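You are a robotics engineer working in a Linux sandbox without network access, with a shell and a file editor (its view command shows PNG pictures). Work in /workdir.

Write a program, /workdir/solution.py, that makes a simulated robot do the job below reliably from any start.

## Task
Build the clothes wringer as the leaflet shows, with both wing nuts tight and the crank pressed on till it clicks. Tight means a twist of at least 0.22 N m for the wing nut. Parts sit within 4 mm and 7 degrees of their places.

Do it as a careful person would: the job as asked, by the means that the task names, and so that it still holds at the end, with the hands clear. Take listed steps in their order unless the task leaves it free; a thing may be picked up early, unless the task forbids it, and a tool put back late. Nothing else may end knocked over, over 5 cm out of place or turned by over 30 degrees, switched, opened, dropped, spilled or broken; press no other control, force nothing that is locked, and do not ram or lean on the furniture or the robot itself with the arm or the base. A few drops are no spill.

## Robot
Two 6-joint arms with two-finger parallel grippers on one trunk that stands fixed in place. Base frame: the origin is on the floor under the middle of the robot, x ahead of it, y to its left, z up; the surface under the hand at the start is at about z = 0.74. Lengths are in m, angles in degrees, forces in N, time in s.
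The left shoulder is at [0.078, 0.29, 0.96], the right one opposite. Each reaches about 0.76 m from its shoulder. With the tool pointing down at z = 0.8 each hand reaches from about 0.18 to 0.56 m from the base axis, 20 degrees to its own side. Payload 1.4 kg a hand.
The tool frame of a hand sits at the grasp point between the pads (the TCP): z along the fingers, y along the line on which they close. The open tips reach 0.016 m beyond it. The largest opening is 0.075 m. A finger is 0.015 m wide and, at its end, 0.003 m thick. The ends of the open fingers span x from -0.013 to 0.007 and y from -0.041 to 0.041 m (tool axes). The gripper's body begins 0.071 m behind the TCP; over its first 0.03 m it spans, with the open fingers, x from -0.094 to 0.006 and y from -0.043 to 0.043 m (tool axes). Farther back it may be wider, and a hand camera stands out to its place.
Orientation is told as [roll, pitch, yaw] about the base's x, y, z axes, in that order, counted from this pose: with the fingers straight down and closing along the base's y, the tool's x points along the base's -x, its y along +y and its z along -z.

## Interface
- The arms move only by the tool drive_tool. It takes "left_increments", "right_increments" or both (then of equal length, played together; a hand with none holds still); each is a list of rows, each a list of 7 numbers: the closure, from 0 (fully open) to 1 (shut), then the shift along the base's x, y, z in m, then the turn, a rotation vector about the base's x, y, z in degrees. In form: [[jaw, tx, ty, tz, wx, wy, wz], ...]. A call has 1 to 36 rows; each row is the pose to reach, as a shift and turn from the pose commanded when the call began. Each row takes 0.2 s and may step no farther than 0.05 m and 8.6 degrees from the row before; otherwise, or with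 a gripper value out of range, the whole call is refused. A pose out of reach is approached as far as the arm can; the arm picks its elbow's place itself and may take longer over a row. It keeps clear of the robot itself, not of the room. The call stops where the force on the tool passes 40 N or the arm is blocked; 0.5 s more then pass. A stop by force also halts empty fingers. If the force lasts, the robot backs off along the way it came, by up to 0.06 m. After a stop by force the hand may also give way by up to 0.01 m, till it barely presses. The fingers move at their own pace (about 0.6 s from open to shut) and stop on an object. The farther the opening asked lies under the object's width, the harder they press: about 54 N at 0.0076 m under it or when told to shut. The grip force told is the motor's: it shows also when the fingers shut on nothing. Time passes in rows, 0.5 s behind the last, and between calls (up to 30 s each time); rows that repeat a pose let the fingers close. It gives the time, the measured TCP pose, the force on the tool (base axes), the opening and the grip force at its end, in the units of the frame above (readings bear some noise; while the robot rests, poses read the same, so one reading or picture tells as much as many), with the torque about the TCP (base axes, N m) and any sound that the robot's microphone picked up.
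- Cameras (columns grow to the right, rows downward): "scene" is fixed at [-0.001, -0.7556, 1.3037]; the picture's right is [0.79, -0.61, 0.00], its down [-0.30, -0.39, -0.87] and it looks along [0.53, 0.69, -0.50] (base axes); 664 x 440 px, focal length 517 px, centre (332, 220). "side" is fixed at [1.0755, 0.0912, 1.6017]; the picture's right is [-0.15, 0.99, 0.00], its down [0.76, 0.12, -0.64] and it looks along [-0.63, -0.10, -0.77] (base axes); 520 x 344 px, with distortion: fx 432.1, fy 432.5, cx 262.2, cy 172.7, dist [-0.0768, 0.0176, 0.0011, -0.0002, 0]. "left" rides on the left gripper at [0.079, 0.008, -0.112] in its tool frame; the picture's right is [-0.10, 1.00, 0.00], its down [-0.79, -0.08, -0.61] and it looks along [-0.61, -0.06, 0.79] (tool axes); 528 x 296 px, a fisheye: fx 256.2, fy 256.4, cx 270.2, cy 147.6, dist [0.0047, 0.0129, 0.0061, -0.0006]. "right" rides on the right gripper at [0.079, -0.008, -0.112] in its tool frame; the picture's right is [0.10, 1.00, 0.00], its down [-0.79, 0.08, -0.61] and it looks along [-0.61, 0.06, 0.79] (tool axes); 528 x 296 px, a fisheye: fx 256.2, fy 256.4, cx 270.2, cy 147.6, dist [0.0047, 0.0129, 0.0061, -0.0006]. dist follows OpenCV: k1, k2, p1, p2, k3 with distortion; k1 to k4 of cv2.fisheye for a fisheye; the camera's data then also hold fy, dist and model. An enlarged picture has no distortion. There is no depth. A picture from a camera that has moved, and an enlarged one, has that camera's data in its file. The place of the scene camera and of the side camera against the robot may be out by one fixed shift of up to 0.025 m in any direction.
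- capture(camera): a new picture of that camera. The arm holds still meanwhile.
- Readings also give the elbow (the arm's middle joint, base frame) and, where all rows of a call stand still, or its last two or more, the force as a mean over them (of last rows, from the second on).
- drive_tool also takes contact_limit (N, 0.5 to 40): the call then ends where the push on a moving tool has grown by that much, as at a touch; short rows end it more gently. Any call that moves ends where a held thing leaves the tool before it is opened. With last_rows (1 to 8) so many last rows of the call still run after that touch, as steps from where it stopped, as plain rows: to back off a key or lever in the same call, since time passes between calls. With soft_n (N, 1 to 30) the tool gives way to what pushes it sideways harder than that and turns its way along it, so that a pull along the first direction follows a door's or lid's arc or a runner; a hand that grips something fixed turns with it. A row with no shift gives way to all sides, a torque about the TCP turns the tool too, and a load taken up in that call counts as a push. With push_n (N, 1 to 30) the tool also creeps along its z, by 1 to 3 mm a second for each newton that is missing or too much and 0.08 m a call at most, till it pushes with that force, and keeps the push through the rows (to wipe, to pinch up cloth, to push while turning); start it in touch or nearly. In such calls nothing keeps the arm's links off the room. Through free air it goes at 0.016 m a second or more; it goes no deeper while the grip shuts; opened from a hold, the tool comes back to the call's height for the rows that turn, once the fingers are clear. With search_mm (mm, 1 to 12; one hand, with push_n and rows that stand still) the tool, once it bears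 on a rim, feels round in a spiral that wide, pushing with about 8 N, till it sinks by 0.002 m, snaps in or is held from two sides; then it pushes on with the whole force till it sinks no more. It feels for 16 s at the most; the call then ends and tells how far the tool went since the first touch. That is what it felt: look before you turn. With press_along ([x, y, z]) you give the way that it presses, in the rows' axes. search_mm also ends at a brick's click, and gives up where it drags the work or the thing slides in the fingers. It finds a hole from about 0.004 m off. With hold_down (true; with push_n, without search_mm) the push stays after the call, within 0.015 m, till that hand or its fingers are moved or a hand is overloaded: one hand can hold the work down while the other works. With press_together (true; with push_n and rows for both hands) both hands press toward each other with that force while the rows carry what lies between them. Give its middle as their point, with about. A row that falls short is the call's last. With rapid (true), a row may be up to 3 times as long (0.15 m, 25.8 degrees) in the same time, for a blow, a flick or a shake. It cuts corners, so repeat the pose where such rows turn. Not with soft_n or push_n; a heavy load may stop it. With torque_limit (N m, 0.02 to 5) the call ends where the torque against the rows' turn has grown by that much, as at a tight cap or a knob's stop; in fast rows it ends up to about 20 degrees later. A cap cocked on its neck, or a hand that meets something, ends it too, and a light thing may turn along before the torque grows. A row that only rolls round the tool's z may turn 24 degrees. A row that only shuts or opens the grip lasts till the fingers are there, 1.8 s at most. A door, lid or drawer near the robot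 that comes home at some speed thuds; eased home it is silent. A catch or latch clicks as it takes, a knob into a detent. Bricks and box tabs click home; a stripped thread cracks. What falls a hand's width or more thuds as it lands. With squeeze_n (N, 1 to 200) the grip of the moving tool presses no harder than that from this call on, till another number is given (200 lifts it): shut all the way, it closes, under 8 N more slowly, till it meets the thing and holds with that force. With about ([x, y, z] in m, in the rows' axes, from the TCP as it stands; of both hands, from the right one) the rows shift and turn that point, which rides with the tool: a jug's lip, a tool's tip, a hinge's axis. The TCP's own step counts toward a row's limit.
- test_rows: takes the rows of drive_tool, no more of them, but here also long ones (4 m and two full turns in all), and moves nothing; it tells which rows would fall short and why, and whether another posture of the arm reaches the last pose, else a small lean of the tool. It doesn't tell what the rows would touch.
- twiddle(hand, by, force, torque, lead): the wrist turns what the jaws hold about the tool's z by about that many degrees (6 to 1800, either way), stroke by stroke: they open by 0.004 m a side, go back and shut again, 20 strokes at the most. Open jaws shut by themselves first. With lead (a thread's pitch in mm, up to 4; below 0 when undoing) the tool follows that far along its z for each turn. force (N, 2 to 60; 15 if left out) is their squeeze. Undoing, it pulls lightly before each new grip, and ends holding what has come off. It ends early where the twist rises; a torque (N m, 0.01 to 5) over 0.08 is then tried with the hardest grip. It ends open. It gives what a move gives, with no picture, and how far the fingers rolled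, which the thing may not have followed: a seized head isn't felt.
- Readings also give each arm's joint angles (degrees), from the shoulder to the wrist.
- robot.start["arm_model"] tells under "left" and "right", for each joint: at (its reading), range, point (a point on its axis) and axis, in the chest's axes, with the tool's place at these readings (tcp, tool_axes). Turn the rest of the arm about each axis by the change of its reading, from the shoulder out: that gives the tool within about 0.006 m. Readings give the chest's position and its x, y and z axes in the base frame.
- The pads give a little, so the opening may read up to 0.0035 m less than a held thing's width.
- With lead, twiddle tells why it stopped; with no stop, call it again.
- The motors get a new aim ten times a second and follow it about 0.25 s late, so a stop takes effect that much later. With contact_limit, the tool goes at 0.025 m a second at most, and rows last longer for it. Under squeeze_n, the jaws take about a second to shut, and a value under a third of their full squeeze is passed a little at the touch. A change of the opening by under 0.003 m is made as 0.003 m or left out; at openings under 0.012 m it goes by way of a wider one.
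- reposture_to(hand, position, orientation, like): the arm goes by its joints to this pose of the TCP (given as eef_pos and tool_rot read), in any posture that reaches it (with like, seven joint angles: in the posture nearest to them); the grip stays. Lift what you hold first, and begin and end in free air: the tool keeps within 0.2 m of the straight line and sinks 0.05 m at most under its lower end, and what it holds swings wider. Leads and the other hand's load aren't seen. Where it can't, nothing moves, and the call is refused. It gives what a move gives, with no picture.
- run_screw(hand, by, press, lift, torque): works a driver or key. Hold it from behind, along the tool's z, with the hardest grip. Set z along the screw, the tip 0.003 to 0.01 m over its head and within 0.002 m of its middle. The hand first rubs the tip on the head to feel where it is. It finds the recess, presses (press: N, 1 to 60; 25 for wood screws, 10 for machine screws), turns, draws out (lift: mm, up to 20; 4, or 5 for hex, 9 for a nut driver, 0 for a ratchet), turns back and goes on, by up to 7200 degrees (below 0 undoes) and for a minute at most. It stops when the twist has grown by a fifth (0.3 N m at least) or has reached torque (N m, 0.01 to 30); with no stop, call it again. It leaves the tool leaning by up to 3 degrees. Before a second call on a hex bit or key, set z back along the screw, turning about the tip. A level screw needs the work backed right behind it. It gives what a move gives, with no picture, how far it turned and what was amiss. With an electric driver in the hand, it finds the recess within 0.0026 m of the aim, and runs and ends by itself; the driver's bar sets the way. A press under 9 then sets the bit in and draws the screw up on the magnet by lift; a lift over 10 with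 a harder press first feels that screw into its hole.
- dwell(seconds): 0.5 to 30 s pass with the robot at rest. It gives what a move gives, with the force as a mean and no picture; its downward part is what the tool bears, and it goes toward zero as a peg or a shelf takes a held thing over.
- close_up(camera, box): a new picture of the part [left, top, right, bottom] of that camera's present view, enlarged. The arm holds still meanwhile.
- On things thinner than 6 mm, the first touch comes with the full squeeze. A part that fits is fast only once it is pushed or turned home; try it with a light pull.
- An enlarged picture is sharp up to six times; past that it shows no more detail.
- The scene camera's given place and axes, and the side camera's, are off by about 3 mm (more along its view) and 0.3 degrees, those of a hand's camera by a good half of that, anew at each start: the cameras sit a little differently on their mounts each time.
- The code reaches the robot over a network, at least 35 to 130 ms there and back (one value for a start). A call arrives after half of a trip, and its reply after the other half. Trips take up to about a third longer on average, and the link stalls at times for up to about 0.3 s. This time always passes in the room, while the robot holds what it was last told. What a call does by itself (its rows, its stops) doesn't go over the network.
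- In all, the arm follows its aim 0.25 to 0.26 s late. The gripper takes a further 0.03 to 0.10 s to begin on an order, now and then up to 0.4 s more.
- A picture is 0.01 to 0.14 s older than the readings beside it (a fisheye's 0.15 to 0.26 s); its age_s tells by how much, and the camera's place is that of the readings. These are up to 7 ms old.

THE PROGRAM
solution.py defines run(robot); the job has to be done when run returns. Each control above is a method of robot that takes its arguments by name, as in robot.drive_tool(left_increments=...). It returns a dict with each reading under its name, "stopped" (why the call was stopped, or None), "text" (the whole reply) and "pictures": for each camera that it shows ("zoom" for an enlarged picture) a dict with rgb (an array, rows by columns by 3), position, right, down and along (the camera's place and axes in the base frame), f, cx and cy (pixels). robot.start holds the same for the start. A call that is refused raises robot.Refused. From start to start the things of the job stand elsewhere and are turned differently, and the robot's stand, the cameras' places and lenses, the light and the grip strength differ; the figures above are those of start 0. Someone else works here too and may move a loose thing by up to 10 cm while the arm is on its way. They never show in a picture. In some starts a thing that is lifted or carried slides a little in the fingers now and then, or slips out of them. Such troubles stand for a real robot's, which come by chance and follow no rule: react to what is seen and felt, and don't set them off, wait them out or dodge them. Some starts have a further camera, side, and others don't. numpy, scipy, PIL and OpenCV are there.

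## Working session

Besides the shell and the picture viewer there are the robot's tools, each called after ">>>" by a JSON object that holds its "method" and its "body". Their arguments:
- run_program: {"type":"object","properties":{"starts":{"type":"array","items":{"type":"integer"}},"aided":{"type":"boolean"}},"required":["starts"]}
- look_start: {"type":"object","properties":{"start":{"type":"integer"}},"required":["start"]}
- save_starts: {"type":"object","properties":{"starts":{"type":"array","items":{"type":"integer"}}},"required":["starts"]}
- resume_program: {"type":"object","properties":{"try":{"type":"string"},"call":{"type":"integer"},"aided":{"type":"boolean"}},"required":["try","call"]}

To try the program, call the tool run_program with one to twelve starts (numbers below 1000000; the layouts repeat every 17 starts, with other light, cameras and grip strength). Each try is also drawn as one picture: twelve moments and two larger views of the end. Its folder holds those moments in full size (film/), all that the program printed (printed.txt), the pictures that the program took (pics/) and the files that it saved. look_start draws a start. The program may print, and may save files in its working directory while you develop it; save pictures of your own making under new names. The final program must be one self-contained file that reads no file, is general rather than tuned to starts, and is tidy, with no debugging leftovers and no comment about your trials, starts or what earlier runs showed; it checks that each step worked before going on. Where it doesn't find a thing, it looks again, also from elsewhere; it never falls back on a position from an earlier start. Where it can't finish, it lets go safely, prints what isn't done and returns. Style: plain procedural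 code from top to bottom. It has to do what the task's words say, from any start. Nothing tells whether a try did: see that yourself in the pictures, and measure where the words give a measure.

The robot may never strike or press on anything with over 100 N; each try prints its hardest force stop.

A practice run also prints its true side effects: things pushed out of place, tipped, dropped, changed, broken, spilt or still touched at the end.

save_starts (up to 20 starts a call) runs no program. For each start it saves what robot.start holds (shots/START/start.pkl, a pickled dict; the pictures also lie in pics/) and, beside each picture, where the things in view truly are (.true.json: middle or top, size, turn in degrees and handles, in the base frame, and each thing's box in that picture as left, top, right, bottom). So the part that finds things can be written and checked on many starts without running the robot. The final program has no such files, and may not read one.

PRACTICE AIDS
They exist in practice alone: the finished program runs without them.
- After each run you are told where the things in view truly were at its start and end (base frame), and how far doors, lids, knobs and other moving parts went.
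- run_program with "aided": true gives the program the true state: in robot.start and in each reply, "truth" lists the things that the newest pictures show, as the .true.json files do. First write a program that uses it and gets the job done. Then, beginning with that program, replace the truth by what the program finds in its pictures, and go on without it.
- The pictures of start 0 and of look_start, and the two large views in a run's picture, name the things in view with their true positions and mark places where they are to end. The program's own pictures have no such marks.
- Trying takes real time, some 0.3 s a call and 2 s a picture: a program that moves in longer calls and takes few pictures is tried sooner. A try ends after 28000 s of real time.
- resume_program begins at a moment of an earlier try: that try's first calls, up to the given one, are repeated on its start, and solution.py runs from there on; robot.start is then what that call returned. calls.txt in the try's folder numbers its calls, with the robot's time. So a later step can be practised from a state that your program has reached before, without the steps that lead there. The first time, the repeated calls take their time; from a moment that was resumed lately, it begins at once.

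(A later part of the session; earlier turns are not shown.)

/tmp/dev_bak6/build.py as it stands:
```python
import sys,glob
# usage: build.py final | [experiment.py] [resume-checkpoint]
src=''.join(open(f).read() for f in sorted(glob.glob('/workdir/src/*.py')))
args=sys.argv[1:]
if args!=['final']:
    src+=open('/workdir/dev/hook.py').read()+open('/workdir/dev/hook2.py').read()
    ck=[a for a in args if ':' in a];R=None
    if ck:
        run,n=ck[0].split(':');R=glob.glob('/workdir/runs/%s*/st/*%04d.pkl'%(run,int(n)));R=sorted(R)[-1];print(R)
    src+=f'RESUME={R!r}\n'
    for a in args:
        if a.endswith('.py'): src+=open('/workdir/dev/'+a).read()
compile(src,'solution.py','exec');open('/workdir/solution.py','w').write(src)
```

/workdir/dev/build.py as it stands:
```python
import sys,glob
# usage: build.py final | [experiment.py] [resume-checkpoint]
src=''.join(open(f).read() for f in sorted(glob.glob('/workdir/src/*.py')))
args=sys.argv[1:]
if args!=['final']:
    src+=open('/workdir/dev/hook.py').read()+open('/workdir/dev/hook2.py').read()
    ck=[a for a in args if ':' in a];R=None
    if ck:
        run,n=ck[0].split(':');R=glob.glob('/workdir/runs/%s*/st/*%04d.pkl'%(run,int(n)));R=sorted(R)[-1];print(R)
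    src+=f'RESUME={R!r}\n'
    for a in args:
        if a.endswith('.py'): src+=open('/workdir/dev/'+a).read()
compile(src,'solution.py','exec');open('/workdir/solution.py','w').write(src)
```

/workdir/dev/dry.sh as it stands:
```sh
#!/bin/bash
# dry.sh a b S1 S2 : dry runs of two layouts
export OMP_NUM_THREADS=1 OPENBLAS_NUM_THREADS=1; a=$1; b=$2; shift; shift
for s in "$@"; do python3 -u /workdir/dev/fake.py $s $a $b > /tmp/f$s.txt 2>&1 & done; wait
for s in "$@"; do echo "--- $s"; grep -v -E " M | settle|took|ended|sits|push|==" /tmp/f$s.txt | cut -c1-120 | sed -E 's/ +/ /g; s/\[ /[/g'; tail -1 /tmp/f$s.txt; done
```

```bash
cd /workdir && time dev/dry.sh 0 17 6 9 | grep -v "post [lr] True" | cut -c1-110
```

```text
--- 6
[0 0s] TAKE r drip pan [-3.1 -240.2 18.3] w1 tilt0 yaw-144 [-49.6 0. 16. ]
[10 12s] INSERT r drip pan [0. 0. 12.5] h1 tilt0 yaw175
[31 46s] TAKE l bottom bearing [-148.7 20.8 16.3] w27 tilt50 yaw20 [-11. 0. 18.]
[41 58s] INSERT l bottom bearing [0. 126. 70.] h37 tilt50 yaw1
[66 94s] TAKE r bottom bearing [-195.4 -61.1 17.2] w27 tilt20 yaw17 [11. 0. 18.]
[76 108s] INSERT r bottom bearing [0. -126. 70.] h57 tilt20 yaw1
[100 141s] TAKE l grey roller [-62.8 217.9 28.6] w44 tilt10 yaw-179 [0. -20. -4.]
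[110 155s] INSERT l grey roller [0. 0. 89.2] h1 tilt75 yaw-10
[144 202s] TAKE l tall bearing [-134.2 150.4 27.3] w27 tilt60 yaw0 [-4. 0. 37.]
[154 216s] INSERT l tall bearing [0. 126. 90.] h1 tilt60 yaw1
[180 254s] TAKE r tall bearing [-132.6 -150. 25.9] w27 tilt41 yaw1 [-11. 0. 42.]
[190 268s] INSERT r tall bearing [0. -126. 90.] h1 tilt40 yaw1
[216 305s] TAKE l cream roller [-59.7 297.8 28.9] w44 tilt10 yaw1 [0. 0. 4.]
[226 318s] INSERT l cream roller [0. 0. 134.2] h1 tilt46 yaw-13
[258 360s] TAKE l pinned bearing [-159.4 88.5 20.8] w27 tilt50 yaw-86 [-11. 0. 16.]
[268 373s] INSERT l pinned bearing [0. 126. 135.] h18 tilt50 yaw1
[291 408s] TAKE r pinned bearing [-134.7 -87.2 22.5] w27 tilt29 yaw-0 [-11. 0. 16.]
[301 420s] INSERT r pinned bearing [0. -126. 135.] h18 tilt30 yaw1
[324 452s] TAKE l spring [-247.9 5.1 17.7] w17 tilt29 yaw-76 [0. -0.1 31.7]
[334 465s] INSERT l spring [0. 126. 153.] h2 tilt30 yaw1
[356 497s] TAKE l spring [-98.2 56.6 22.4] w17 tilt41 yaw-3 [0. 0. 26.6]
[366 510s] INSERT l spring [0. -126. 153.] h10 tilt100 yaw1
[386 545s] TAKE r bridge [-61.7 -345.4 22.1] w56 tilt40 yaw1 [0. 0. 9.]
[396 557s] INSERT r bridge [0. 0. 185.] h1 tilt40 yaw91
[420 592s] TAKE l wing nut [-204.2 -109.5 17. ] w4 tilt50 yaw-89 [15.3 0. 19.8]
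[430 605s] INSERT l wing nut [-20.7 126. 198. ] h4 tilt50 yaw11
[451 634s] TAKE r wing nut [-228.5 143.8 13. ] w11 tilt10 yaw46 [-2.7 10.4 5.5]
[461 649s] SETDOWN [-63.1 -240.1 12.9] tilt60 yaw49
[466 659s] TAKE r wing nut [-63.1 -240.1 18. ] w4 tilt40 yaw-30 [-12.5 0. 20.1]
[476 673s] INSERT r wing nut [20.7 -126. 198. ] h4 tilt40 yaw51
[497 708s] TAKE r feed board [-61.8 -428.6 21.7] w46 tilt50 yaw1 [0. 0. 7.]
[507 721s] PASS [296.5 100. 886.5] [68.88 -0. 166.3 ] tilt63 yaw121
[509 728s] TAKE l feed board [-205.6 184.2 149.6] w10 tilt76 yaw-76 [-13. -131. 5.]
[522 749s] INSERT l feed board [56.5 0. 97. ] h9 tilt90 yaw-69
[545 784s] TAKE l feed board [-61. 376.8 20.8] w46 tilt20 yaw1 [0. -30. 7.]
[555 799s] PASS [296.9 -1.8 886.5] [-11.78 43.95 28.43] tilt48 yaw-123
[557 804s] TAKE r feed board [-206.8 84.1 150. ] w10 tilt48 yaw3 [-10. 40. 5.]
[570 826s] INSERT r feed board [-56.5 0. 97. ] h1 tilt90 yaw-19
[596 856s] FIND_SHAFT
[597 860s] TAKE r crank [-183.6 -235.3 29.6] w21 tilt35 yaw57 [0. -28. -54.5]
[607 878s] PASS [310.8 18.7 862.8] [46.59 173.87 -0. ] tilt62 yaw-7
[609 884s] TAKE l crank [-206.8 84.3 149.7] w21 tilt30 yaw-120 [0. 4. 0.]
[622 904s] PASS [328.3 94.1 990.8] [69.18 119.82 -28.65] tilt52 yaw-99
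[624 907s] TAKE r crank [-205.6 184.4 269.4] w21 tilt90 yaw100 [0. -40. -54.5]
[637 929s] INSERT r crank [0. -168. 89.2] h6 tilt48 yaw28
[665 973s] TOUCH l tilt80 yaw-74 [0. 134.7 50. ]
[673 986s] TOUCH r tilt70 yaw81 [-0. -186.6 89.2]
[677 992s] == crank cpu 283
--- 9
[0 0s] TAKE r drip pan [-10.4 -238. 29.9] w1 tilt1 yaw-147 [-49.6 0. 13. ]
[10 12s] INSERT r drip pan [0. 0. 12.5] h1 tilt10 yaw1
[31 46s] TAKE l bottom bearing [-229.2 0.8 18.1] w27 tilt40 yaw-155 [11. 0. 18.]
[41 62s] INSERT l bottom bearing [0. 126. 70.] h47 tilt40 yaw1
[65 100s] TAKE l bottom bearing [-99.2 -31.4 15.7] w27 tilt39 yaw-128 [-11. 0. 18.]
[66 101s] !! leeway [-38.43 74.77 10.22 95.52 -37.8 45.15]
[75 116s] SETDOWN [-198.3 -18.2 7.4] tilt30 yaw-90
[81 129s] TAKE r bottom bearing [-198.3 -18.3 17.4] w27 tilt50 yaw90 [-11. 0. 18.]
[91 143s] INSERT r bottom bearing [0. -126. 70.] h27 tilt50 yaw1
[116 184s] TAKE l grey roller [-67.5 218.1 33. ] w44 tilt10 yaw-178 [0. -20. -4.]
[126 198s] INSERT l grey roller [0. 0. 89.2] h1 tilt75 yaw-10
[158 243s] TAKE l tall bearing [-136.9 144.1 29.2] w27 tilt20 yaw4 [11. 0. 42.]
[168 258s] INSERT l tall bearing [0. 126. 90.] h21 tilt20 yaw1
[193 295s] TAKE r tall bearing [-132. -146.6 29.8] w27 tilt11 yaw4 [-11. 0. 42.]
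[203 307s] INSERT r tall bearing [0. -126. 90.] h11 tilt10 yaw1
[228 346s] TAKE l cream roller [-58.5 294.3 28.8] w44 tilt10 yaw2 [0. 0. 4.]
[238 358s] INSERT l cream roller [0. 0. 134.2] h1 tilt31 yaw-19
[272 403s] TAKE l pinned bearing [-107.1 -87.9 21.5] w27 tilt42 yaw7 [11. 0. 16.]
[282 417s] INSERT l pinned bearing [0. 126. 135.] h18 tilt60 yaw1
[305 450s] TAKE r pinned bearing [-133.5 88.8 23.7] w27 tilt21 yaw4 [11. 0. 14.]
[315 462s] INSERT r pinned bearing [0. -126. 135.] h24 tilt20 yaw1
[337 494s] TAKE l spring [-213.2 -76.8 21.9] w17 tilt14 yaw-87 [-0.8 -0.2 25.7]
[347 508s] INSERT l spring [0. 126. 153.] h2 tilt20 yaw1
[369 539s] TAKE r spring [-252. 52.4 14.8] w17 tilt19 yaw177 [0. 3.4 0.1]
[379 553s] INSERT r spring [0. -126. 153.] h8 tilt70 yaw1
[400 588s] TAKE r bridge [-87.9 -339.4 20.3] w56 tilt30 yaw3 [0. 0. 9.]
[410 601s] INSERT r bridge [0. 0. 185.] h1 tilt30 yaw91
[436 637s] TAKE r wing nut [-219.5 -122.5 16. ] w11 tilt0 yaw96 [3.5 10. 5.5]
[446 653s] SETDOWN [1.4 296. 12.8] tilt60 yaw30
[452 674s] TAKE l wing nut [1.4 296. 17.9] w4 tilt40 yaw-60 [-12.5 0. 20.1]
[462 687s] INSERT l wing nut [-20.7 126. 198. ] h4 tilt40 yaw11
[483 719s] TAKE r wing nut [-202.5 147. 12.3] w11 tilt37 yaw124 [2. 10.6 5.5]
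[493 735s] SETDOWN [49.4 -237.7 12.7] tilt67 yaw46
[498 748s] TAKE r wing nut [49.4 -237.7 17.8] w4 tilt40 yaw-0 [-12.5 0. 20.1]
[508 760s] INSERT r wing nut [20.7 -126. 198. ] h4 tilt40 yaw61
[529 793s] TAKE r feed board [-60.5 -431.5 20. ] w46 tilt51 yaw1 [0. -30. 7.]
[539 806s] PASS [380. -100. 1004.8] [0. 0. 180.] tilt50 yaw90
[541 811s] TAKE l feed board [-67.8 -66.8 269.1] w10 tilt90 yaw-70 [-13. -131. 5.]
[554 833s] INSERT l feed board [56.5 0. 97. ] h9 tilt90 yaw-69
[579 869s] TAKE l feed board [-60.4 372.3 20.5] w46 tilt20 yaw3 [0. -60. 7.]
[589 884s] PASS [298.2 -3.1 1006.3] [-23.51 40.73 56.77] tilt48 yaw-93
[591 888s] TAKE r feed board [-146.6 34.2 269.4] w10 tilt48 yaw33 [10. 0. 5.]
[604 910s] INSERT r feed board [-56.5 0. 97. ] h4 tilt84 yaw-19
[630 940s] FIND_SHAFT
[636 956s] TAKE l crank [-180.3 -235.7 21.1] w6 tilt40 yaw-92 [0. -2.8 -30. ]
[646 971s] PASS [352.8 121.6 1009.8] [-0. -90. -0.] tilt40 yaw0
[648 976s] TAKE r crank [-65.9 133.2 268.9] w21 tilt79 yaw41 [0. -40. -54.5]
[661 996s] INSERT r crank [0. -168. 89.2] h6 tilt42 yaw108
[689 1038s] TOUCH l tilt75 yaw-74 [0. 134.7 50. ]
[697 1052s] TOUCH r tilt75 yaw86 [-0.1 -186.8 88.9]
[701 1057s] == crank cpu 250
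real	4m45.350s
user	8m46.697s
sys	0m6.368s
```

```bash
cd /workdir && rm -rf runs/048_* && cp -r src dev/src_051 && python3 dev/build.py && tail -5 solution.py && python3 -m pyflakes solution.py | head; du -sh .
```

```text
    if os.path.isdir('st') and not r:
        caller=[f.name for f in traceback.extract_stack(limit=7) if f.name in('settle','follow')]
        if caller and len(commands)>2:
            with open('sag.txt','a') as h: print(caller[-1],arm.side,sum(t.borne for t in held_by(arm)),*np.round(np.r_[arm.joints,joints_for(arm,arm.command),arm.play,arm.sag],3),file=h)
RESUME=None
2.1G	.
python3.13: No module named pyflakes
```

>>> {"method": "run_program", "body": {"starts": [85,71,74,75,79,80,88,91,92,96,102,83]}}

```text
start 85: the program ran to its end; ended at 1266 s after 651 calls; force stops 0; side effects: wr bridge is still touched; picture: runs/052_start85/film.png
truly, at the start (base frame, m): wringer frame middle [0.555, 0.01, 0.843], turned -90.0 degrees; drip pan middle [0.555, -0.227, 0.759], turned 0.0 degrees; bottom bearing middle [0.428, 0.01, 0.758], turned 2.0 degrees; tall bearing middle [0.423, 0.156, 0.77], turned -90.0 degrees; pinned bearing middle [0.423, 0.098, 0.764], turned -90.0 degrees; coil spring middle [0.357, 0.084, 0.763], turned -55.0 degrees; feed board middle [0.495, 0.385, 0.761], turned 0.0 degrees; bottom bearing middle [0.334, 0.04, 0.758], turned -77.0 degrees; tall bearing middle [0.401, -0.138, 0.77], turned -56.0 degrees; pinned bearing middle [0.423, -0.078, 0.764], turned -90.0 degrees; coil spring middle [0.321, -0.039, 0.755], turned 87.0 degrees; feed board middle [0.495, -0.418, 0.761], turned 0.0 degrees; grey roller middle [0.493, 0.226, 0.77], turned -90.0 degrees; cream roller middle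 [0.495, 0.306, 0.77], turned -90.0 degrees; red bridge middle [0.537, -0.35, 0.762], turned -1.0 degrees; wing nut middle [0.36, 0.151, 0.756], turned -177.0 degrees
truly, at the end (base frame, m): wringer frame middle [0.514, 0.213, 0.845], turned -23.0 degrees; drip pan middle [0.516, 0.213, 0.768], turned 157.0 degrees; bottom bearing middle [0.399, 0.261, 0.822], turned 158.0 degrees; tall bearing middle [0.399, 0.262, 0.855], turned -23.0 degrees; pinned bearing middle [0.4, 0.263, 0.893], turned -23.0 degrees; coil spring middle [0.4, 0.263, 0.91], turned 88.0 degrees; feed board middle [0.514, 0.496, 0.761], turned -22.0 degrees; bottom bearing middle [0.63, 0.165, 0.822], turned -23.0 degrees; tall bearing middle [0.63, 0.166, 0.854], turned -23.0 degrees; pinned bearing middle [0.63, 0.166, 0.893], turned -23.0 degrees; coil spring middle [0.63, 0.168, 0.91], turned 65.0 degrees; feed board middle [0.495, -0.418, 0.761], turned 0.0 degrees; grey roller middle [0.526, 0.208, 0.832], turned 68.0 degrees; cream roller middle [0.514, 0.214, 0.876], turned -113.0 degrees; red bridge middle [0.513, 0.211, 0.941], turned 155.0 degrees; wing nut middle [0.226, 0.152, 0.755], turned -178.0 degrees

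start 71: the program ran to its end; ended at 2202 s after 1176 calls; force stops 0; side effects: none; picture: runs/052_start71/film.png
truly, at the start (base frame, m): wringer frame middle [0.555, 0.01, 0.843], turned -90.0 degrees; drip pan middle [0.555, -0.233, 0.759], turned -1.0 degrees; bottom bearing middle [0.366, -0.072, 0.758], turned 174.0 degrees; tall bearing middle [0.423, 0.156, 0.77], turned -90.0 degrees; pinned bearing middle [0.423, 0.098, 0.764], turned -90.0 degrees; coil spring middle [0.374, 0.013, 0.763], turned -165.0 degrees; feed board middle [0.495, 0.385, 0.761], turned 0.0 degrees; bottom bearing middle [0.423, -0.02, 0.758], turned -90.0 degrees; tall bearing middle [0.423, -0.136, 0.77], turned -90.0 degrees; pinned bearing middle [0.423, -0.078, 0.764], turned -90.0 degrees; coil spring middle [0.352, 0.081, 0.763], turned 43.0 degrees; feed board middle [0.491, -0.423, 0.761], turned -1.0 degrees; grey roller middle [0.493, 0.226, 0.77], turned -90.0 degrees; cream roller middle [0.495, 0.306, 0.77], turned -90.0 degrees; red bridge middle [0.493, -0.34, 0.762], turned -1.0 degrees; wing nut middle [0.333, 0.139, 0.756], turned 125.0 degrees
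truly, at the end (base frame, m): wringer frame middle [0.555, 0.01, 0.843], turned -90.0 degrees; drip pan middle [0.554, 0.009, 0.764], turned 90.0 degrees; bottom bearing middle [0.555, -0.115, 0.82], turned 90.0 degrees; tall bearing middle [0.555, -0.115, 0.853], turned -90.0 degrees; pinned bearing middle [0.555, 0.136, 0.891], turned -90.0 degrees; coil spring middle [0.555, -0.115, 0.909], turned 151.0 degrees; feed board middle [0.498, 0.011, 0.843], turned -90.0 degrees; bottom bearing middle [0.554, 0.136, 0.82], turned -90.0 degrees; tall bearing middle [0.555, 0.136, 0.853], turned -90.0 degrees; pinned bearing middle [0.555, -0.115, 0.891], turned -90.0 degrees; coil spring middle [0.556, 0.136, 0.909], turned 130.0 degrees; feed board middle [0.611, 0.011, 0.843], turned 90.0 degrees; grey roller middle [0.554, -0.001, 0.83], turned 0.0 degrees; cream roller middle [0.555, 0.013, 0.875], turned 180.0 degrees; red bridge middle [0.554, 0.011, 0.931], turned 90.0 degrees; wing nut middle [0.534, 0.135, 0.947], turned 179.0 degrees

start 74: the program ran to its end; ended at 2126 s after 1119 calls; force stops 0; side effects: none; picture: runs/052_start74/film.png
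truly, at the start (base frame, m): wringer frame middle [0.505, -0.09, 0.843], turned -90.0 degrees; drip pan middle [0.505, -0.327, 0.759], turned 0.0 degrees; bottom bearing middle [0.359, -0.071, 0.758], turned -71.0 degrees; tall bearing middle [0.373, 0.056, 0.77], turned -90.0 degrees; pinned bearing middle [0.348, -0.005, 0.764], turned 3.0 degrees; coil spring middle [0.261, -0.085, 0.755], turned -125.0 degrees; feed board middle [0.445, 0.285, 0.761], turned 0.0 degrees; bottom bearing middle [0.313, -0.152, 0.758], turned 106.0 degrees; tall bearing middle [0.373, -0.236, 0.77], turned -90.0 degrees; pinned bearing middle [0.373, -0.178, 0.764], turned -90.0 degrees; coil spring middle [0.417, -0.041, 0.755], turned 35.0 degrees; feed board middle [0.445, -0.518, 0.761], turned 0.0 degrees; grey roller middle [0.443, 0.126, 0.77], turned -90.0 degrees; cream roller middle [0.445, 0.206, 0.77], turned -90.0 degrees; red bridge middle [0.445, -0.435, 0.762], turned 0.0 degrees; wing nut middle [0.28, 0.05, 0.756], turned -123.0 degrees
truly, at the end (base frame, m): wringer frame middle [0.505, -0.09, 0.843], turned -90.0 degrees; drip pan middle [0.505, -0.089, 0.764], turned 90.0 degrees; bottom bearing middle [0.505, 0.036, 0.82], turned -90.0 degrees; tall bearing middle [0.505, 0.036, 0.853], turned -90.0 degrees; pinned bearing middle [0.505, 0.036, 0.891], turned 90.0 degrees; coil spring middle [0.504, 0.035, 0.909], turned -51.0 degrees; feed board middle [0.449, -0.091, 0.843], turned -90.0 degrees; bottom bearing middle [0.505, -0.215, 0.82], turned 90.0 degrees; tall bearing middle [0.505, -0.215, 0.853], turned -90.0 degrees; pinned bearing middle [0.505, -0.215, 0.891], turned -90.0 degrees; coil spring middle [0.504, -0.215, 0.909], turned 132.0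 degrees; feed board middle [0.561, -0.089, 0.843], turned 90.0 degrees; grey roller middle [0.505, -0.101, 0.83], turned 0.0 degrees; cream roller middle [0.506, -0.09, 0.875], turned -180.0 degrees; red bridge middle [0.505, -0.09, 0.931], turned 90.0 degrees; wing nut middle [0.526, -0.215, 0.947], turned -169.0 degrees

start 75: the program ran to its end; ended at 2117 s after 1148 calls; force stops 0; side effects: none; picture: runs/052_start75/film.png
truly, at the start (base frame, m): wringer frame middle [0.605, -0.04, 0.843], turned -90.0 degrees; drip pan middle [0.605, -0.277, 0.759], turned 0.0 degrees; bottom bearing middle [0.45, 0.005, 0.758], turned -64.0 degrees; tall bearing middle [0.473, 0.106, 0.77], turned -90.0 degrees; pinned bearing middle [0.477, -0.074, 0.764], turned -79.0 degrees; coil spring middle [0.472, 0.054, 0.763], turned 129.0 degrees; feed board middle [0.545, 0.335, 0.761], turned 0.0 degrees; bottom bearing middle [0.363, -0.11, 0.75], turned -6.0 degrees; tall bearing middle [0.473, -0.186, 0.77], turned -90.0 degrees; pinned bearing middle [0.462, -0.133, 0.764], turned 119.0 degrees; coil spring middle [0.425, -0.081, 0.763], turned -154.0 degrees; feed board middle [0.545, -0.468, 0.761], turned 0.0 degrees; grey roller middle [0.543, 0.176, 0.77], turned -90.0 degrees; cream roller middle [0.545, 0.256, 0.77], turned -90.0 degrees; red bridge middle [0.545, -0.385, 0.762], turned 0.0 degrees; wing nut middle [0.416, 0.105, 0.756], turned 51.0 degrees
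truly, at the end (base frame, m): wringer frame middle [0.605, -0.04, 0.843], turned -90.0 degrees; drip pan middle [0.605, -0.04, 0.764], turned 90.0 degrees; bottom bearing middle [0.605, 0.085, 0.82], turned -90.0 degrees; tall bearing middle [0.604, 0.085, 0.853], turned -90.0 degrees; pinned bearing middle [0.605, 0.085, 0.891], turned -90.0 degrees; coil spring middle [0.605, 0.086, 0.909], turned 172.0 degrees; feed board middle [0.661, -0.041, 0.843], turned -90.0 degrees; bottom bearing middle [0.606, -0.165, 0.82], turned -90.0 degrees; tall bearing middle [0.606, -0.165, 0.853], turned -90.0 degrees; pinned bearing middle [0.606, -0.165, 0.891], turned 90.0 degrees; coil spring middle [0.605, -0.164, 0.909], turned -156.0 degrees; feed board middle [0.549, -0.04, 0.843], turned 90.0 degrees; grey roller middle [0.605, -0.051, 0.83], turned 0.0 degrees; cream roller middle [0.605, -0.039, 0.875], turned -180.0 degrees; red bridge middle [0.605, -0.039, 0.931], turned 90.0 degrees; wing nut middle [0.626, -0.165, 0.947], turned 34.0 degrees

start 79: the program ran to its end; ended at 2441 s after 1294 calls; force stops 0; side effects: none; picture: runs/052_start79/film.png
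truly, at the start (base frame, m): wringer frame middle [0.555, -0.09, 0.843], turned -90.0 degrees; drip pan middle [0.555, -0.327, 0.759], turned 0.0 degrees; bottom bearing middle [0.315, -0.143, 0.754], turned -34.0 degrees; tall bearing middle [0.445, 0.021, 0.77], turned -176.0 degrees; pinned bearing middle [0.387, -0.042, 0.764], turned 132.0 degrees; coil spring middle [0.369, -0.117, 0.763], turned -2.0 degrees; feed board middle [0.495, 0.285, 0.761], turned 0.0 degrees; bottom bearing middle [0.446, -0.064, 0.758], turned 180.0 degrees; tall bearing middle [0.423, -0.236, 0.77], turned -90.0 degrees; pinned bearing middle [0.423, -0.178, 0.764], turned -90.0 degrees; coil spring middle [0.311, -0.04, 0.755], turned 75.0 degrees; feed board middle [0.495, -0.518, 0.761], turned 0.0 degrees; grey roller middle [0.493, 0.126, 0.77], turned -90.0 degrees; cream roller middle [0.495, 0.206, 0.77], turned -90.0 degrees; red bridge middle [0.495, -0.435, 0.762], turned 0.0 degrees; wing nut middle [0.354, 0.02, 0.758], turned -90.0 degrees
truly, at the end (base frame, m): wringer frame middle [0.555, -0.09, 0.843], turned -90.0 degrees; drip pan middle [0.554, -0.09, 0.764], turned 90.0 degrees; bottom bearing middle [0.555, 0.036, 0.82], turned 90.0 degrees; tall bearing middle [0.555, 0.036, 0.853], turned 90.0 degrees; pinned bearing middle [0.555, -0.214, 0.891], turned 90.0 degrees; coil spring middle [0.555, -0.214, 0.909], turned -66.0 degrees; feed board middle [0.499, -0.09, 0.843], turned -90.0 degrees; bottom bearing middle [0.555, -0.214, 0.82], turned 90.0 degrees; tall bearing middle [0.554, -0.214, 0.853], turned -90.0 degrees; pinned bearing middle [0.555, 0.036, 0.891], turned -90.0 degrees; coil spring middle [0.555, 0.036, 0.909], turned 165.0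 degrees; feed board middle [0.61, -0.089, 0.843], turned 90.0 degrees; grey roller middle [0.554, -0.101, 0.83], turned 0.0 degrees; cream roller middle [0.555, -0.089, 0.875], turned 180.0 degrees; red bridge middle [0.554, -0.089, 0.931], turned 90.0 degrees; wing nut middle [0.534, 0.035, 0.947], turned -10.0 degrees

start 80: the program ran to its end; ended at 1996 s after 1093 calls; force stops 0; side effects: none; picture: runs/052_start80/film.png
truly, at the start (base frame, m): wringer frame middle [0.505, -0.04, 0.843], turned -90.0 degrees; drip pan middle [0.505, -0.277, 0.759], turned 0.0 degrees; bottom bearing middle [0.394, -0.035, 0.758], turned 18.0 degrees; tall bearing middle [0.392, 0.1, 0.77], turned -10.0 degrees; pinned bearing middle [0.373, 0.048, 0.764], turned -90.0 degrees; coil spring middle [0.264, 0.049, 0.755], turned 128.0 degrees; feed board middle [0.445, 0.335, 0.761], turned 0.0 degrees; bottom bearing middle [0.308, -0.035, 0.758], turned -87.0 degrees; tall bearing middle [0.373, -0.186, 0.77], turned -90.0 degrees; pinned bearing middle [0.373, -0.128, 0.764], turned -90.0 degrees; coil spring middle [0.317, -0.096, 0.763], turned -33.0 degrees; feed board middle [0.445, -0.468, 0.761], turned 0.0 degrees; grey roller middle [0.443, 0.176, 0.77], turned -90.0 degrees; cream roller middle [0.445, 0.256, 0.77], turned -90.0 degrees; red bridge middle [0.445, -0.385, 0.762], turned 0.0 degrees; wing nut middle [0.328, 0.091, 0.756], turned -67.0 degrees
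truly, at the end (base frame, m): wringer frame middle [0.505, -0.04, 0.843], turned -90.0 degrees; drip pan middle [0.504, -0.039, 0.764], turned 90.0 degrees; bottom bearing middle [0.505, 0.086, 0.82], turned 90.0 degrees; tall bearing middle [0.505, -0.165, 0.853], turned -90.0 degrees; pinned bearing middle [0.505, 0.086, 0.891], turned -90.0 degrees; coil spring middle [0.506, 0.086, 0.909], turned -127.0 degrees; feed board middle [0.448, -0.039, 0.843], turned -90.0 degrees; bottom bearing middle [0.505, -0.165, 0.82], turned -90.0 degrees; tall bearing middle [0.505, 0.086, 0.853], turned -90.0 degrees; pinned bearing middle [0.505, -0.165, 0.891], turned -90.0 degrees; coil spring middle [0.505, -0.164, 0.909], turned -139.0 degrees; feed board middle [0.561, -0.039, 0.843], turned 90.0 degrees; grey roller middle [0.504, -0.051, 0.83], turned 0.0 degrees; cream roller middle [0.505, -0.039, 0.875], turned -180.0 degrees; red bridge middle [0.505, -0.041, 0.931], turned 90.0 degrees; wing nut middle [0.525, -0.165, 0.947], turned -145.0 degrees

start 88: the program ran to its end; ended at 1296 s after 723 calls; force stops 0; side effects: none; picture: runs/052_start88/film.png
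truly, at the start (base frame, m): wringer frame middle [0.555, 0.01, 0.843], turned -90.0 degrees; drip pan middle [0.555, -0.233, 0.759], turned -1.0 degrees; bottom bearing middle [0.366, -0.072, 0.758], turned 174.0 degrees; tall bearing middle [0.423, 0.156, 0.77], turned -90.0 degrees; pinned bearing middle [0.423, 0.098, 0.764], turned -90.0 degrees; coil spring middle [0.374, 0.013, 0.763], turned -165.0 degrees; feed board middle [0.495, 0.385, 0.761], turned 0.0 degrees; bottom bearing middle [0.423, -0.02, 0.758], turned -90.0 degrees; tall bearing middle [0.423, -0.136, 0.77], turned -90.0 degrees; pinned bearing middle [0.423, -0.078, 0.764], turned -90.0 degrees; coil spring middle [0.352, 0.081, 0.763], turned 43.0 degrees; feed board middle [0.491, -0.423, 0.761], turned -1.0 degrees; grey roller middle [0.493, 0.226, 0.77], turned -90.0 degrees; cream roller middle [0.495, 0.306, 0.77], turned -90.0 degrees; red bridge middle [0.493, -0.34, 0.762], turned -1.0 degrees; wing nut middle [0.333, 0.139, 0.756], turned 125.0 degrees
truly, at the end (base frame, m): wringer frame middle [0.555, 0.01, 0.843], turned -90.0 degrees; drip pan middle [0.554, 0.009, 0.764], turned 90.0 degrees; bottom bearing middle [0.556, -0.115, 0.82], turned 90.0 degrees; tall bearing middle [0.556, -0.115, 0.853], turned -90.0 degrees; pinned bearing middle [0.555, 0.135, 0.891], turned -89.0 degrees; coil spring middle [0.555, -0.115, 0.909], turned 156.0 degrees; feed board middle [0.495, 0.386, 0.761], turned 0.0 degrees; bottom bearing middle [0.555, 0.135, 0.82], turned -90.0 degrees; tall bearing middle [0.555, 0.136, 0.853], turned -90.0 degrees; pinned bearing middle [0.555, -0.115, 0.891], turned -90.0 degrees; coil spring middle [0.555, 0.135, 0.909], turned 131.0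 degrees; feed board middle [0.491, -0.423, 0.761], turned -1.0 degrees; grey roller middle [0.556, -0.003, 0.83], turned 0.0 degrees; cream roller middle [0.556, 0.01, 0.875], turned -180.0 degrees; red bridge middle [0.554, 0.011, 0.931], turned 90.0 degrees; wing nut middle [0.534, 0.135, 0.947], turned 175.0 degrees

start 91: the program ran to its end; ended at 2483 s after 1232 calls; force stops 0; side effects: none; picture: runs/052_start91/film.png
truly, at the start (base frame, m): wringer frame middle [0.505, -0.09, 0.843], turned -90.0 degrees; drip pan middle [0.505, -0.327, 0.759], turned 0.0 degrees; bottom bearing middle [0.359, -0.071, 0.758], turned -71.0 degrees; tall bearing middle [0.373, 0.056, 0.77], turned -90.0 degrees; pinned bearing middle [0.348, -0.005, 0.764], turned 3.0 degrees; coil spring middle [0.261, -0.085, 0.755], turned -125.0 degrees; feed board middle [0.445, 0.285, 0.761], turned 0.0 degrees; bottom bearing middle [0.313, -0.152, 0.758], turned 106.0 degrees; tall bearing middle [0.373, -0.236, 0.77], turned -90.0 degrees; pinned bearing middle [0.373, -0.178, 0.764], turned -90.0 degrees; coil spring middle [0.417, -0.041, 0.755], turned 35.0 degrees; feed board middle [0.445, -0.518, 0.761], turned 0.0 degrees; grey roller middle [0.443, 0.126, 0.77], turned -90.0 degrees; cream roller middle [0.445, 0.206, 0.77], turned -90.0 degrees; red bridge middle [0.445, -0.435, 0.762], turned 0.0 degrees; wing nut middle [0.28, 0.05, 0.756], turned -123.0 degrees
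truly, at the end (base frame, m): wringer frame middle [0.505, -0.09, 0.843], turned -90.0 degrees; drip pan middle [0.506, -0.089, 0.764], turned 90.0 degrees; bottom bearing middle [0.505, 0.036, 0.82], turned -90.0 degrees; tall bearing middle [0.505, 0.036, 0.853], turned -90.0 degrees; pinned bearing middle [0.505, -0.214, 0.891], turned -90.0 degrees; coil spring middle [0.506, 0.036, 0.909], turned -54.0 degrees; feed board middle [0.448, -0.091, 0.843], turned -90.0 degrees; bottom bearing middle [0.506, -0.215, 0.82], turned 90.0 degrees; tall bearing middle [0.505, -0.214, 0.853], turned -90.0 degrees; pinned bearing middle [0.505, 0.036, 0.891], turned -90.0 degrees; coil spring middle [0.506, -0.215, 0.909], turned -114.0 degrees; feed board middle [0.561, -0.089, 0.843], turned 90.0 degrees; grey roller middle [0.506, -0.101, 0.83], turned 0.0 degrees; cream roller middle [0.506, -0.087, 0.875], turned -180.0 degrees; red bridge middle [0.505, -0.089, 0.931], turned 90.0 degrees; wing nut middle [0.525, -0.215, 0.947], turned -147.0 degrees

start 92: the program ran to its end; ended at 2775 s after 1290 calls; force stops 0; side effects: wr crank on the floor; picture: runs/052_start92/film.png
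truly, at the start (base frame, m): wringer frame middle [0.605, -0.04, 0.843], turned -90.0 degrees; drip pan middle [0.605, -0.277, 0.759], turned 0.0 degrees; bottom bearing middle [0.45, 0.005, 0.758], turned -64.0 degrees; tall bearing middle [0.473, 0.106, 0.77], turned -90.0 degrees; pinned bearing middle [0.477, -0.074, 0.764], turned -79.0 degrees; coil spring middle [0.472, 0.054, 0.763], turned 129.0 degrees; feed board middle [0.545, 0.335, 0.761], turned 0.0 degrees; bottom bearing middle [0.363, -0.11, 0.75], turned -6.0 degrees; tall bearing middle [0.473, -0.186, 0.77], turned -90.0 degrees; pinned bearing middle [0.462, -0.133, 0.764], turned 119.0 degrees; coil spring middle [0.425, -0.081, 0.763], turned -154.0 degrees; feed board middle [0.545, -0.468, 0.761], turned 0.0 degrees; grey roller middle [0.543, 0.176, 0.77], turned -90.0 degrees; cream roller middle [0.545, 0.256, 0.77], turned -90.0 degrees; red bridge middle [0.545, -0.385, 0.762], turned 0.0 degrees; wing nut middle [0.416, 0.105, 0.756], turned 51.0 degrees
truly, at the end (base frame, m): wringer frame middle [0.605, -0.04, 0.843], turned -90.0 degrees; drip pan middle [0.605, -0.041, 0.764], turned 90.0 degrees; bottom bearing middle [0.605, 0.085, 0.82], turned -90.0 degrees; tall bearing middle [0.605, 0.085, 0.853], turned -90.0 degrees; pinned bearing middle [0.605, 0.086, 0.891], turned -90.0 degrees; coil spring middle [0.605, 0.086, 0.909], turned 171.0 degrees; feed board middle [0.549, -0.04, 0.843], turned -90.0 degrees; bottom bearing middle [0.605, -0.165, 0.82], turned -90.0 degrees; tall bearing middle [0.605, -0.165, 0.853], turned -90.0 degrees; pinned bearing middle [0.605, -0.165, 0.891], turned 90.0 degrees; coil spring middle [0.604, -0.164, 0.909], turned -157.0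 degrees; feed board middle [0.66, -0.039, 0.843], turned 90.0 degrees; grey roller middle [0.606, -0.051, 0.83], turned 0.0 degrees; cream roller middle [0.605, -0.038, 0.875], turned -180.0 degrees; red bridge middle [0.604, -0.04, 0.931], turned 90.0 degrees; wing nut middle [0.626, -0.165, 0.947], turned 29.0 degrees

start 96: the program ran to its end; ended at 2154 s after 1166 calls; force stops 0; side effects: none; picture: runs/052_start96/film.png
truly, at the start (base frame, m): wringer frame middle [0.555, -0.09, 0.843], turned -90.0 degrees; drip pan middle [0.555, -0.327, 0.759], turned 0.0 degrees; bottom bearing middle [0.315, -0.143, 0.754], turned -34.0 degrees; tall bearing middle [0.445, 0.021, 0.77], turned -176.0 degrees; pinned bearing middle [0.387, -0.042, 0.764], turned 132.0 degrees; coil spring middle [0.369, -0.117, 0.763], turned -2.0 degrees; feed board middle [0.495, 0.285, 0.761], turned 0.0 degrees; bottom bearing middle [0.446, -0.064, 0.758], turned 180.0 degrees; tall bearing middle [0.423, -0.236, 0.77], turned -90.0 degrees; pinned bearing middle [0.423, -0.178, 0.764], turned -90.0 degrees; coil spring middle [0.311, -0.04, 0.755], turned 75.0 degrees; feed board middle [0.495, -0.518, 0.761], turned 0.0 degrees; grey roller middle [0.493, 0.126, 0.77], turned -90.0 degrees; cream roller middle [0.495, 0.206, 0.77], turned -90.0 degrees; red bridge middle [0.495, -0.435, 0.762], turned 0.0 degrees; wing nut middle [0.354, 0.02, 0.758], turned -90.0 degrees
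truly, at the end (base frame, m): wringer frame middle [0.555, -0.09, 0.843], turned -90.0 degrees; drip pan middle [0.555, -0.09, 0.764], turned 91.0 degrees; bottom bearing middle [0.555, 0.036, 0.82], turned 90.0 degrees; tall bearing middle [0.555, 0.036, 0.853], turned 90.0 degrees; pinned bearing middle [0.554, -0.215, 0.891], turned 90.0 degrees; coil spring middle [0.554, -0.215, 0.909], turned -68.0 degrees; feed board middle [0.611, -0.09, 0.843], turned -90.0 degrees; bottom bearing middle [0.554, -0.214, 0.82], turned 90.0 degrees; tall bearing middle [0.555, -0.215, 0.853], turned -90.0 degrees; pinned bearing middle [0.555, 0.036, 0.891], turned -90.0 degrees; coil spring middle [0.555, 0.036, 0.909], turned 169.0 degrees; feed board middle [0.499, -0.089, 0.843], turned 90.0 degrees; grey roller middle [0.554, -0.101, 0.83], turned 0.0 degrees; cream roller middle [0.554, -0.091, 0.875], turned 180.0 degrees; red bridge middle [0.554, -0.089, 0.931], turned 90.0 degrees; wing nut middle [0.534, 0.035, 0.947], turned -6.0 degrees

start 102: the program ran to its end; ended at 2254 s after 1230 calls; force stops 0; side effects: none; picture: runs/052_start102/film.png
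truly, at the start (base frame, m): wringer frame middle [0.555, 0.01, 0.843], turned -90.0 degrees; drip pan middle [0.555, -0.227, 0.759], turned 0.0 degrees; bottom bearing middle [0.428, 0.01, 0.758], turned 2.0 degrees; tall bearing middle [0.423, 0.156, 0.77], turned -90.0 degrees; pinned bearing middle [0.423, 0.098, 0.764], turned -90.0 degrees; coil spring middle [0.357, 0.084, 0.763], turned -55.0 degrees; feed board middle [0.495, 0.385, 0.761], turned 0.0 degrees; bottom bearing middle [0.334, 0.04, 0.758], turned -77.0 degrees; tall bearing middle [0.401, -0.138, 0.77], turned -56.0 degrees; pinned bearing middle [0.423, -0.078, 0.764], turned -90.0 degrees; coil spring middle [0.321, -0.039, 0.755], turned 87.0 degrees; feed board middle [0.495, -0.418, 0.761], turned 0.0 degrees; grey roller middle [0.493, 0.226, 0.77], turned -90.0 degrees; cream roller middle [0.495, 0.306, 0.77], turned -90.0 degrees; red bridge middle [0.537, -0.35, 0.762], turned -1.0 degrees; wing nut middle [0.36, 0.151, 0.756], turned -177.0 degrees
truly, at the end (base frame, m): wringer frame middle [0.555, 0.01, 0.843], turned -90.0 degrees; drip pan middle [0.555, 0.009, 0.764], turned 90.0 degrees; bottom bearing middle [0.555, 0.136, 0.82], turned 90.0 degrees; tall bearing middle [0.555, 0.136, 0.853], turned -90.0 degrees; pinned bearing middle [0.555, 0.136, 0.891], turned -90.0 degrees; coil spring middle [0.556, 0.135, 0.909], turned 22.0 degrees; feed board middle [0.611, 0.011, 0.843], turned -90.0 degrees; bottom bearing middle [0.555, -0.114, 0.82], turned -90.0 degrees; tall bearing middle [0.555, -0.114, 0.853], turned -90.0 degrees; pinned bearing middle [0.555, -0.115, 0.891], turned -91.0 degrees; coil spring middle [0.555, -0.115, 0.909], turned -5.0 degrees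; feed board middle [0.5, 0.009, 0.843], turned 90.0 degrees; grey roller middle [0.555, -0.001, 0.83], turned 0.0 degrees; cream roller middle [0.555, 0.012, 0.875], turned 180.0 degrees; red bridge middle [0.554, 0.011, 0.931], turned 90.0 degrees; wing nut middle [0.575, -0.115, 0.947], turned -139.0 degrees

start 83: the program ran to its end; ended at 2237 s after 1194 calls; force stops 0; side effects: none; picture: runs/052_start83/film.png
truly, at the start (base frame, m): wringer frame middle [0.505, -0.09, 0.843], turned -90.0 degrees; drip pan middle [0.505, -0.327, 0.759], turned 0.0 degrees; bottom bearing middle [0.373, -0.06, 0.758], turned -90.0 degrees; tall bearing middle [0.352, 0.061, 0.77], turned -173.0 degrees; pinned bearing middle [0.373, -0.002, 0.764], turned -90.0 degrees; coil spring middle [0.253, -0.024, 0.748], turned 88.0 degrees; feed board middle [0.445, 0.285, 0.761], turned 0.0 degrees; bottom bearing middle [0.342, -0.115, 0.758], turned -178.0 degrees; tall bearing middle [0.373, -0.236, 0.77], turned -90.0 degrees; pinned bearing middle [0.342, -0.179, 0.764], turned 14.0 degrees; coil spring middle [0.263, -0.116, 0.755], turned 68.0 degrees; feed board middle [0.445, -0.518, 0.761], turned 0.0 degrees; grey roller middle [0.443, 0.126, 0.77], turned -90.0 degrees; cream roller middle [0.445, 0.206, 0.77], turned -90.0 degrees; red bridge middle [0.445, -0.435, 0.762], turned 0.0 degrees; wing nut middle [0.304, 0.02, 0.758], turned -90.0 degrees
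truly, at the end (base frame, m): wringer frame middle [0.505, -0.09, 0.843], turned -90.0 degrees; drip pan middle [0.507, -0.089, 0.764], turned -90.0 degrees; bottom bearing middle [0.505, 0.036, 0.82], turned -90.0 degrees; tall bearing middle [0.506, 0.036, 0.853], turned 90.0 degrees; pinned bearing middle [0.505, 0.036, 0.891], turned -90.0 degrees; coil spring middle [0.505, -0.215, 0.909], turned 68.0 degrees; feed board middle [0.448, -0.09, 0.843], turned -90.0 degrees; bottom bearing middle [0.505, -0.215, 0.82], turned 90.0 degrees; tall bearing middle [0.505, -0.215, 0.853], turned -90.0 degrees; pinned bearing middle [0.505, -0.214, 0.891], turned -90.0 degrees; coil spring middle [0.504, 0.036, 0.909], turned 145.0 degrees; feed board middle [0.561, -0.089, 0.843], turned 90.0 degrees; grey roller middle [0.505, -0.101, 0.83], turned 0.0 degrees; cream roller middle [0.505, -0.087, 0.875], turned 180.0 degrees; red bridge middle [0.505, -0.089, 0.931], turned 90.0 degrees; wing nut middle [0.525, -0.215, 0.947], turned -156.0 degrees
```

```bash
cd /workdir; du -sh .; for s in 85 71 74 75 79 80 88 91 92 96 102 83; do echo == $s; grep -E "^[a-zA-Z]|END|heard" runs/052_start$s/out.txt | uniq -c | cut -c1-190; done
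```

```text
12G	.
== 85
      1 bridge: the bridge sits amiss
      1 bridge: the bridge is not where it was
      1 bridge: a bridge is missing
      1 bridge: the bridge sits amiss
      1 bridge: the right arm fell short of its goal
      1 Giving up: the bridge could not be fitted
      1 The right hand is not clear: the right arm was stopped: stopped in row 36 (right hand): the arm was blocked; the commanded pose is now the measured one
      1 Not done: bridge, wing nut, wing nut, feed board, feed board, crank
      1 [651 1266s] END wall 3033 cpu 467
== 71
      1 pinned bearing: the pinned bearing sits amiss
      1 [724 1330s] SOUND heard: thud
      1 wing nut: the right arm was stopped: stopped in row 18 (right hand): the held thing left the tool; the commanded pose is now the measured one
      1 wing nut: the wing nut has slipped out of the fingers
      1 [1167 2182s] SOUND heard: snap
      1 The wringer is built.
      1 [1176 2202s] END wall 5374 cpu 662
== 74
      1 tall bearing: the tall bearing is not where it was
      1 [1110 2106s] SOUND heard: snap
      1 The wringer is built.
      1 [1119 2126s] END wall 5173 cpu 693
== 75
      1 wing nut: the wing nut is not where it was
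      1 feed board: the feed board is not seen in the hand
      1 [1139 2097s] SOUND heard: snap
      1 The wringer is built.
      1 [1148 2117s] END wall 5161 cpu 645
== 79
      1 bridge: the bridge is not where it was
      1 bridge: the bridge is not seen in the hand
      1 crank: the crank is not where it was
      1 [1285 2420s] SOUND heard: snap
      1 The wringer is built.
      1 [1294 2440s] END wall 5755 cpu 738
== 80
      1 [1084 1976s] SOUND heard: snap
      1 The wringer is built.
      1 [1093 1996s] END wall 4847 cpu 606
== 88
      8 wing nut: the right arm was stopped: a pose was out of reach
      1 Giving up: the wing nut could not be fitted
      1 Not done: wing nut, feed board, feed board, crank
      1 [723 1296s] END wall 3263 cpu 403
== 91
      1 drip pan: the right arm was stopped: stopped in row 5 (right hand): the held thing left the tool; the commanded pose is now the measured one
      1 drip pan: the drip pan has slipped out of the fingers
      1 spring: the spring was missed by the fingers, which shut to 0 mm
      1 spring: the spring is not where it was
      1 [1223 2463s] SOUND heard: snap
      1 The wringer is built.
      1 [1232 2483s] END wall 5717 cpu 823
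== 92
      3 pinned bearing: the pinned bearing is not where it was
      1 feed board: the right arm was stopped: stopped in row 5 (right hand): the held thing left the tool; the commanded pose is now the measured one
      1 feed board: the feed board has slipped out of the fingers
      1 feed board: the feed board is not seen in the hand
      1 feed board: the feed board was missed by the fingers, which shut to 0 mm
      1 [1155 2248s] SOUND heard: thud
      1 crank: the right arm was stopped: stopped in row 13 (right hand): the held thing left the tool; the commanded pose is now the measured one
      1 [1156 2249s] SOUND heard: thud, thud, thud
      1 crank: the crank has slipped out of the fingers
      1 crank: a crank is missing
      1 crank: the crank is not in its seat
      1 crank: a crank is missing
      1 Giving up: the crank could not be fitted
      1 Not done: crank
      1 [1290 2775s] END wall 5923 cpu 974
== 96
      1 wing nut: the wing nut is not where it was
      1 wing nut: the right arm was stopped: stopped in row 6 (right hand): the held thing left the tool; the commanded pose is now the measured one
      1 wing nut: the wing nut has slipped out of the fingers
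      1 [1157 2133s] SOUND heard: snap
      1 The wringer is built.
      1 [1166 2154s] END wall 5203 cpu 651
== 102
      1 pinned bearing: the pinned bearing sits amiss
      2 crank: the crank did not click
      1 [1221 2235s] SOUND heard: snap
      1 The wringer is built.
      1 [1230 2254s] END wall 5606 cpu 670
== 83
      3 wing nut: the frame is not seen where it was
      1 [1185 2217s] SOUND heard: snap
      1 The wringer is built.
      1 [1194 2237s] END wall 5211 cpu 660
```

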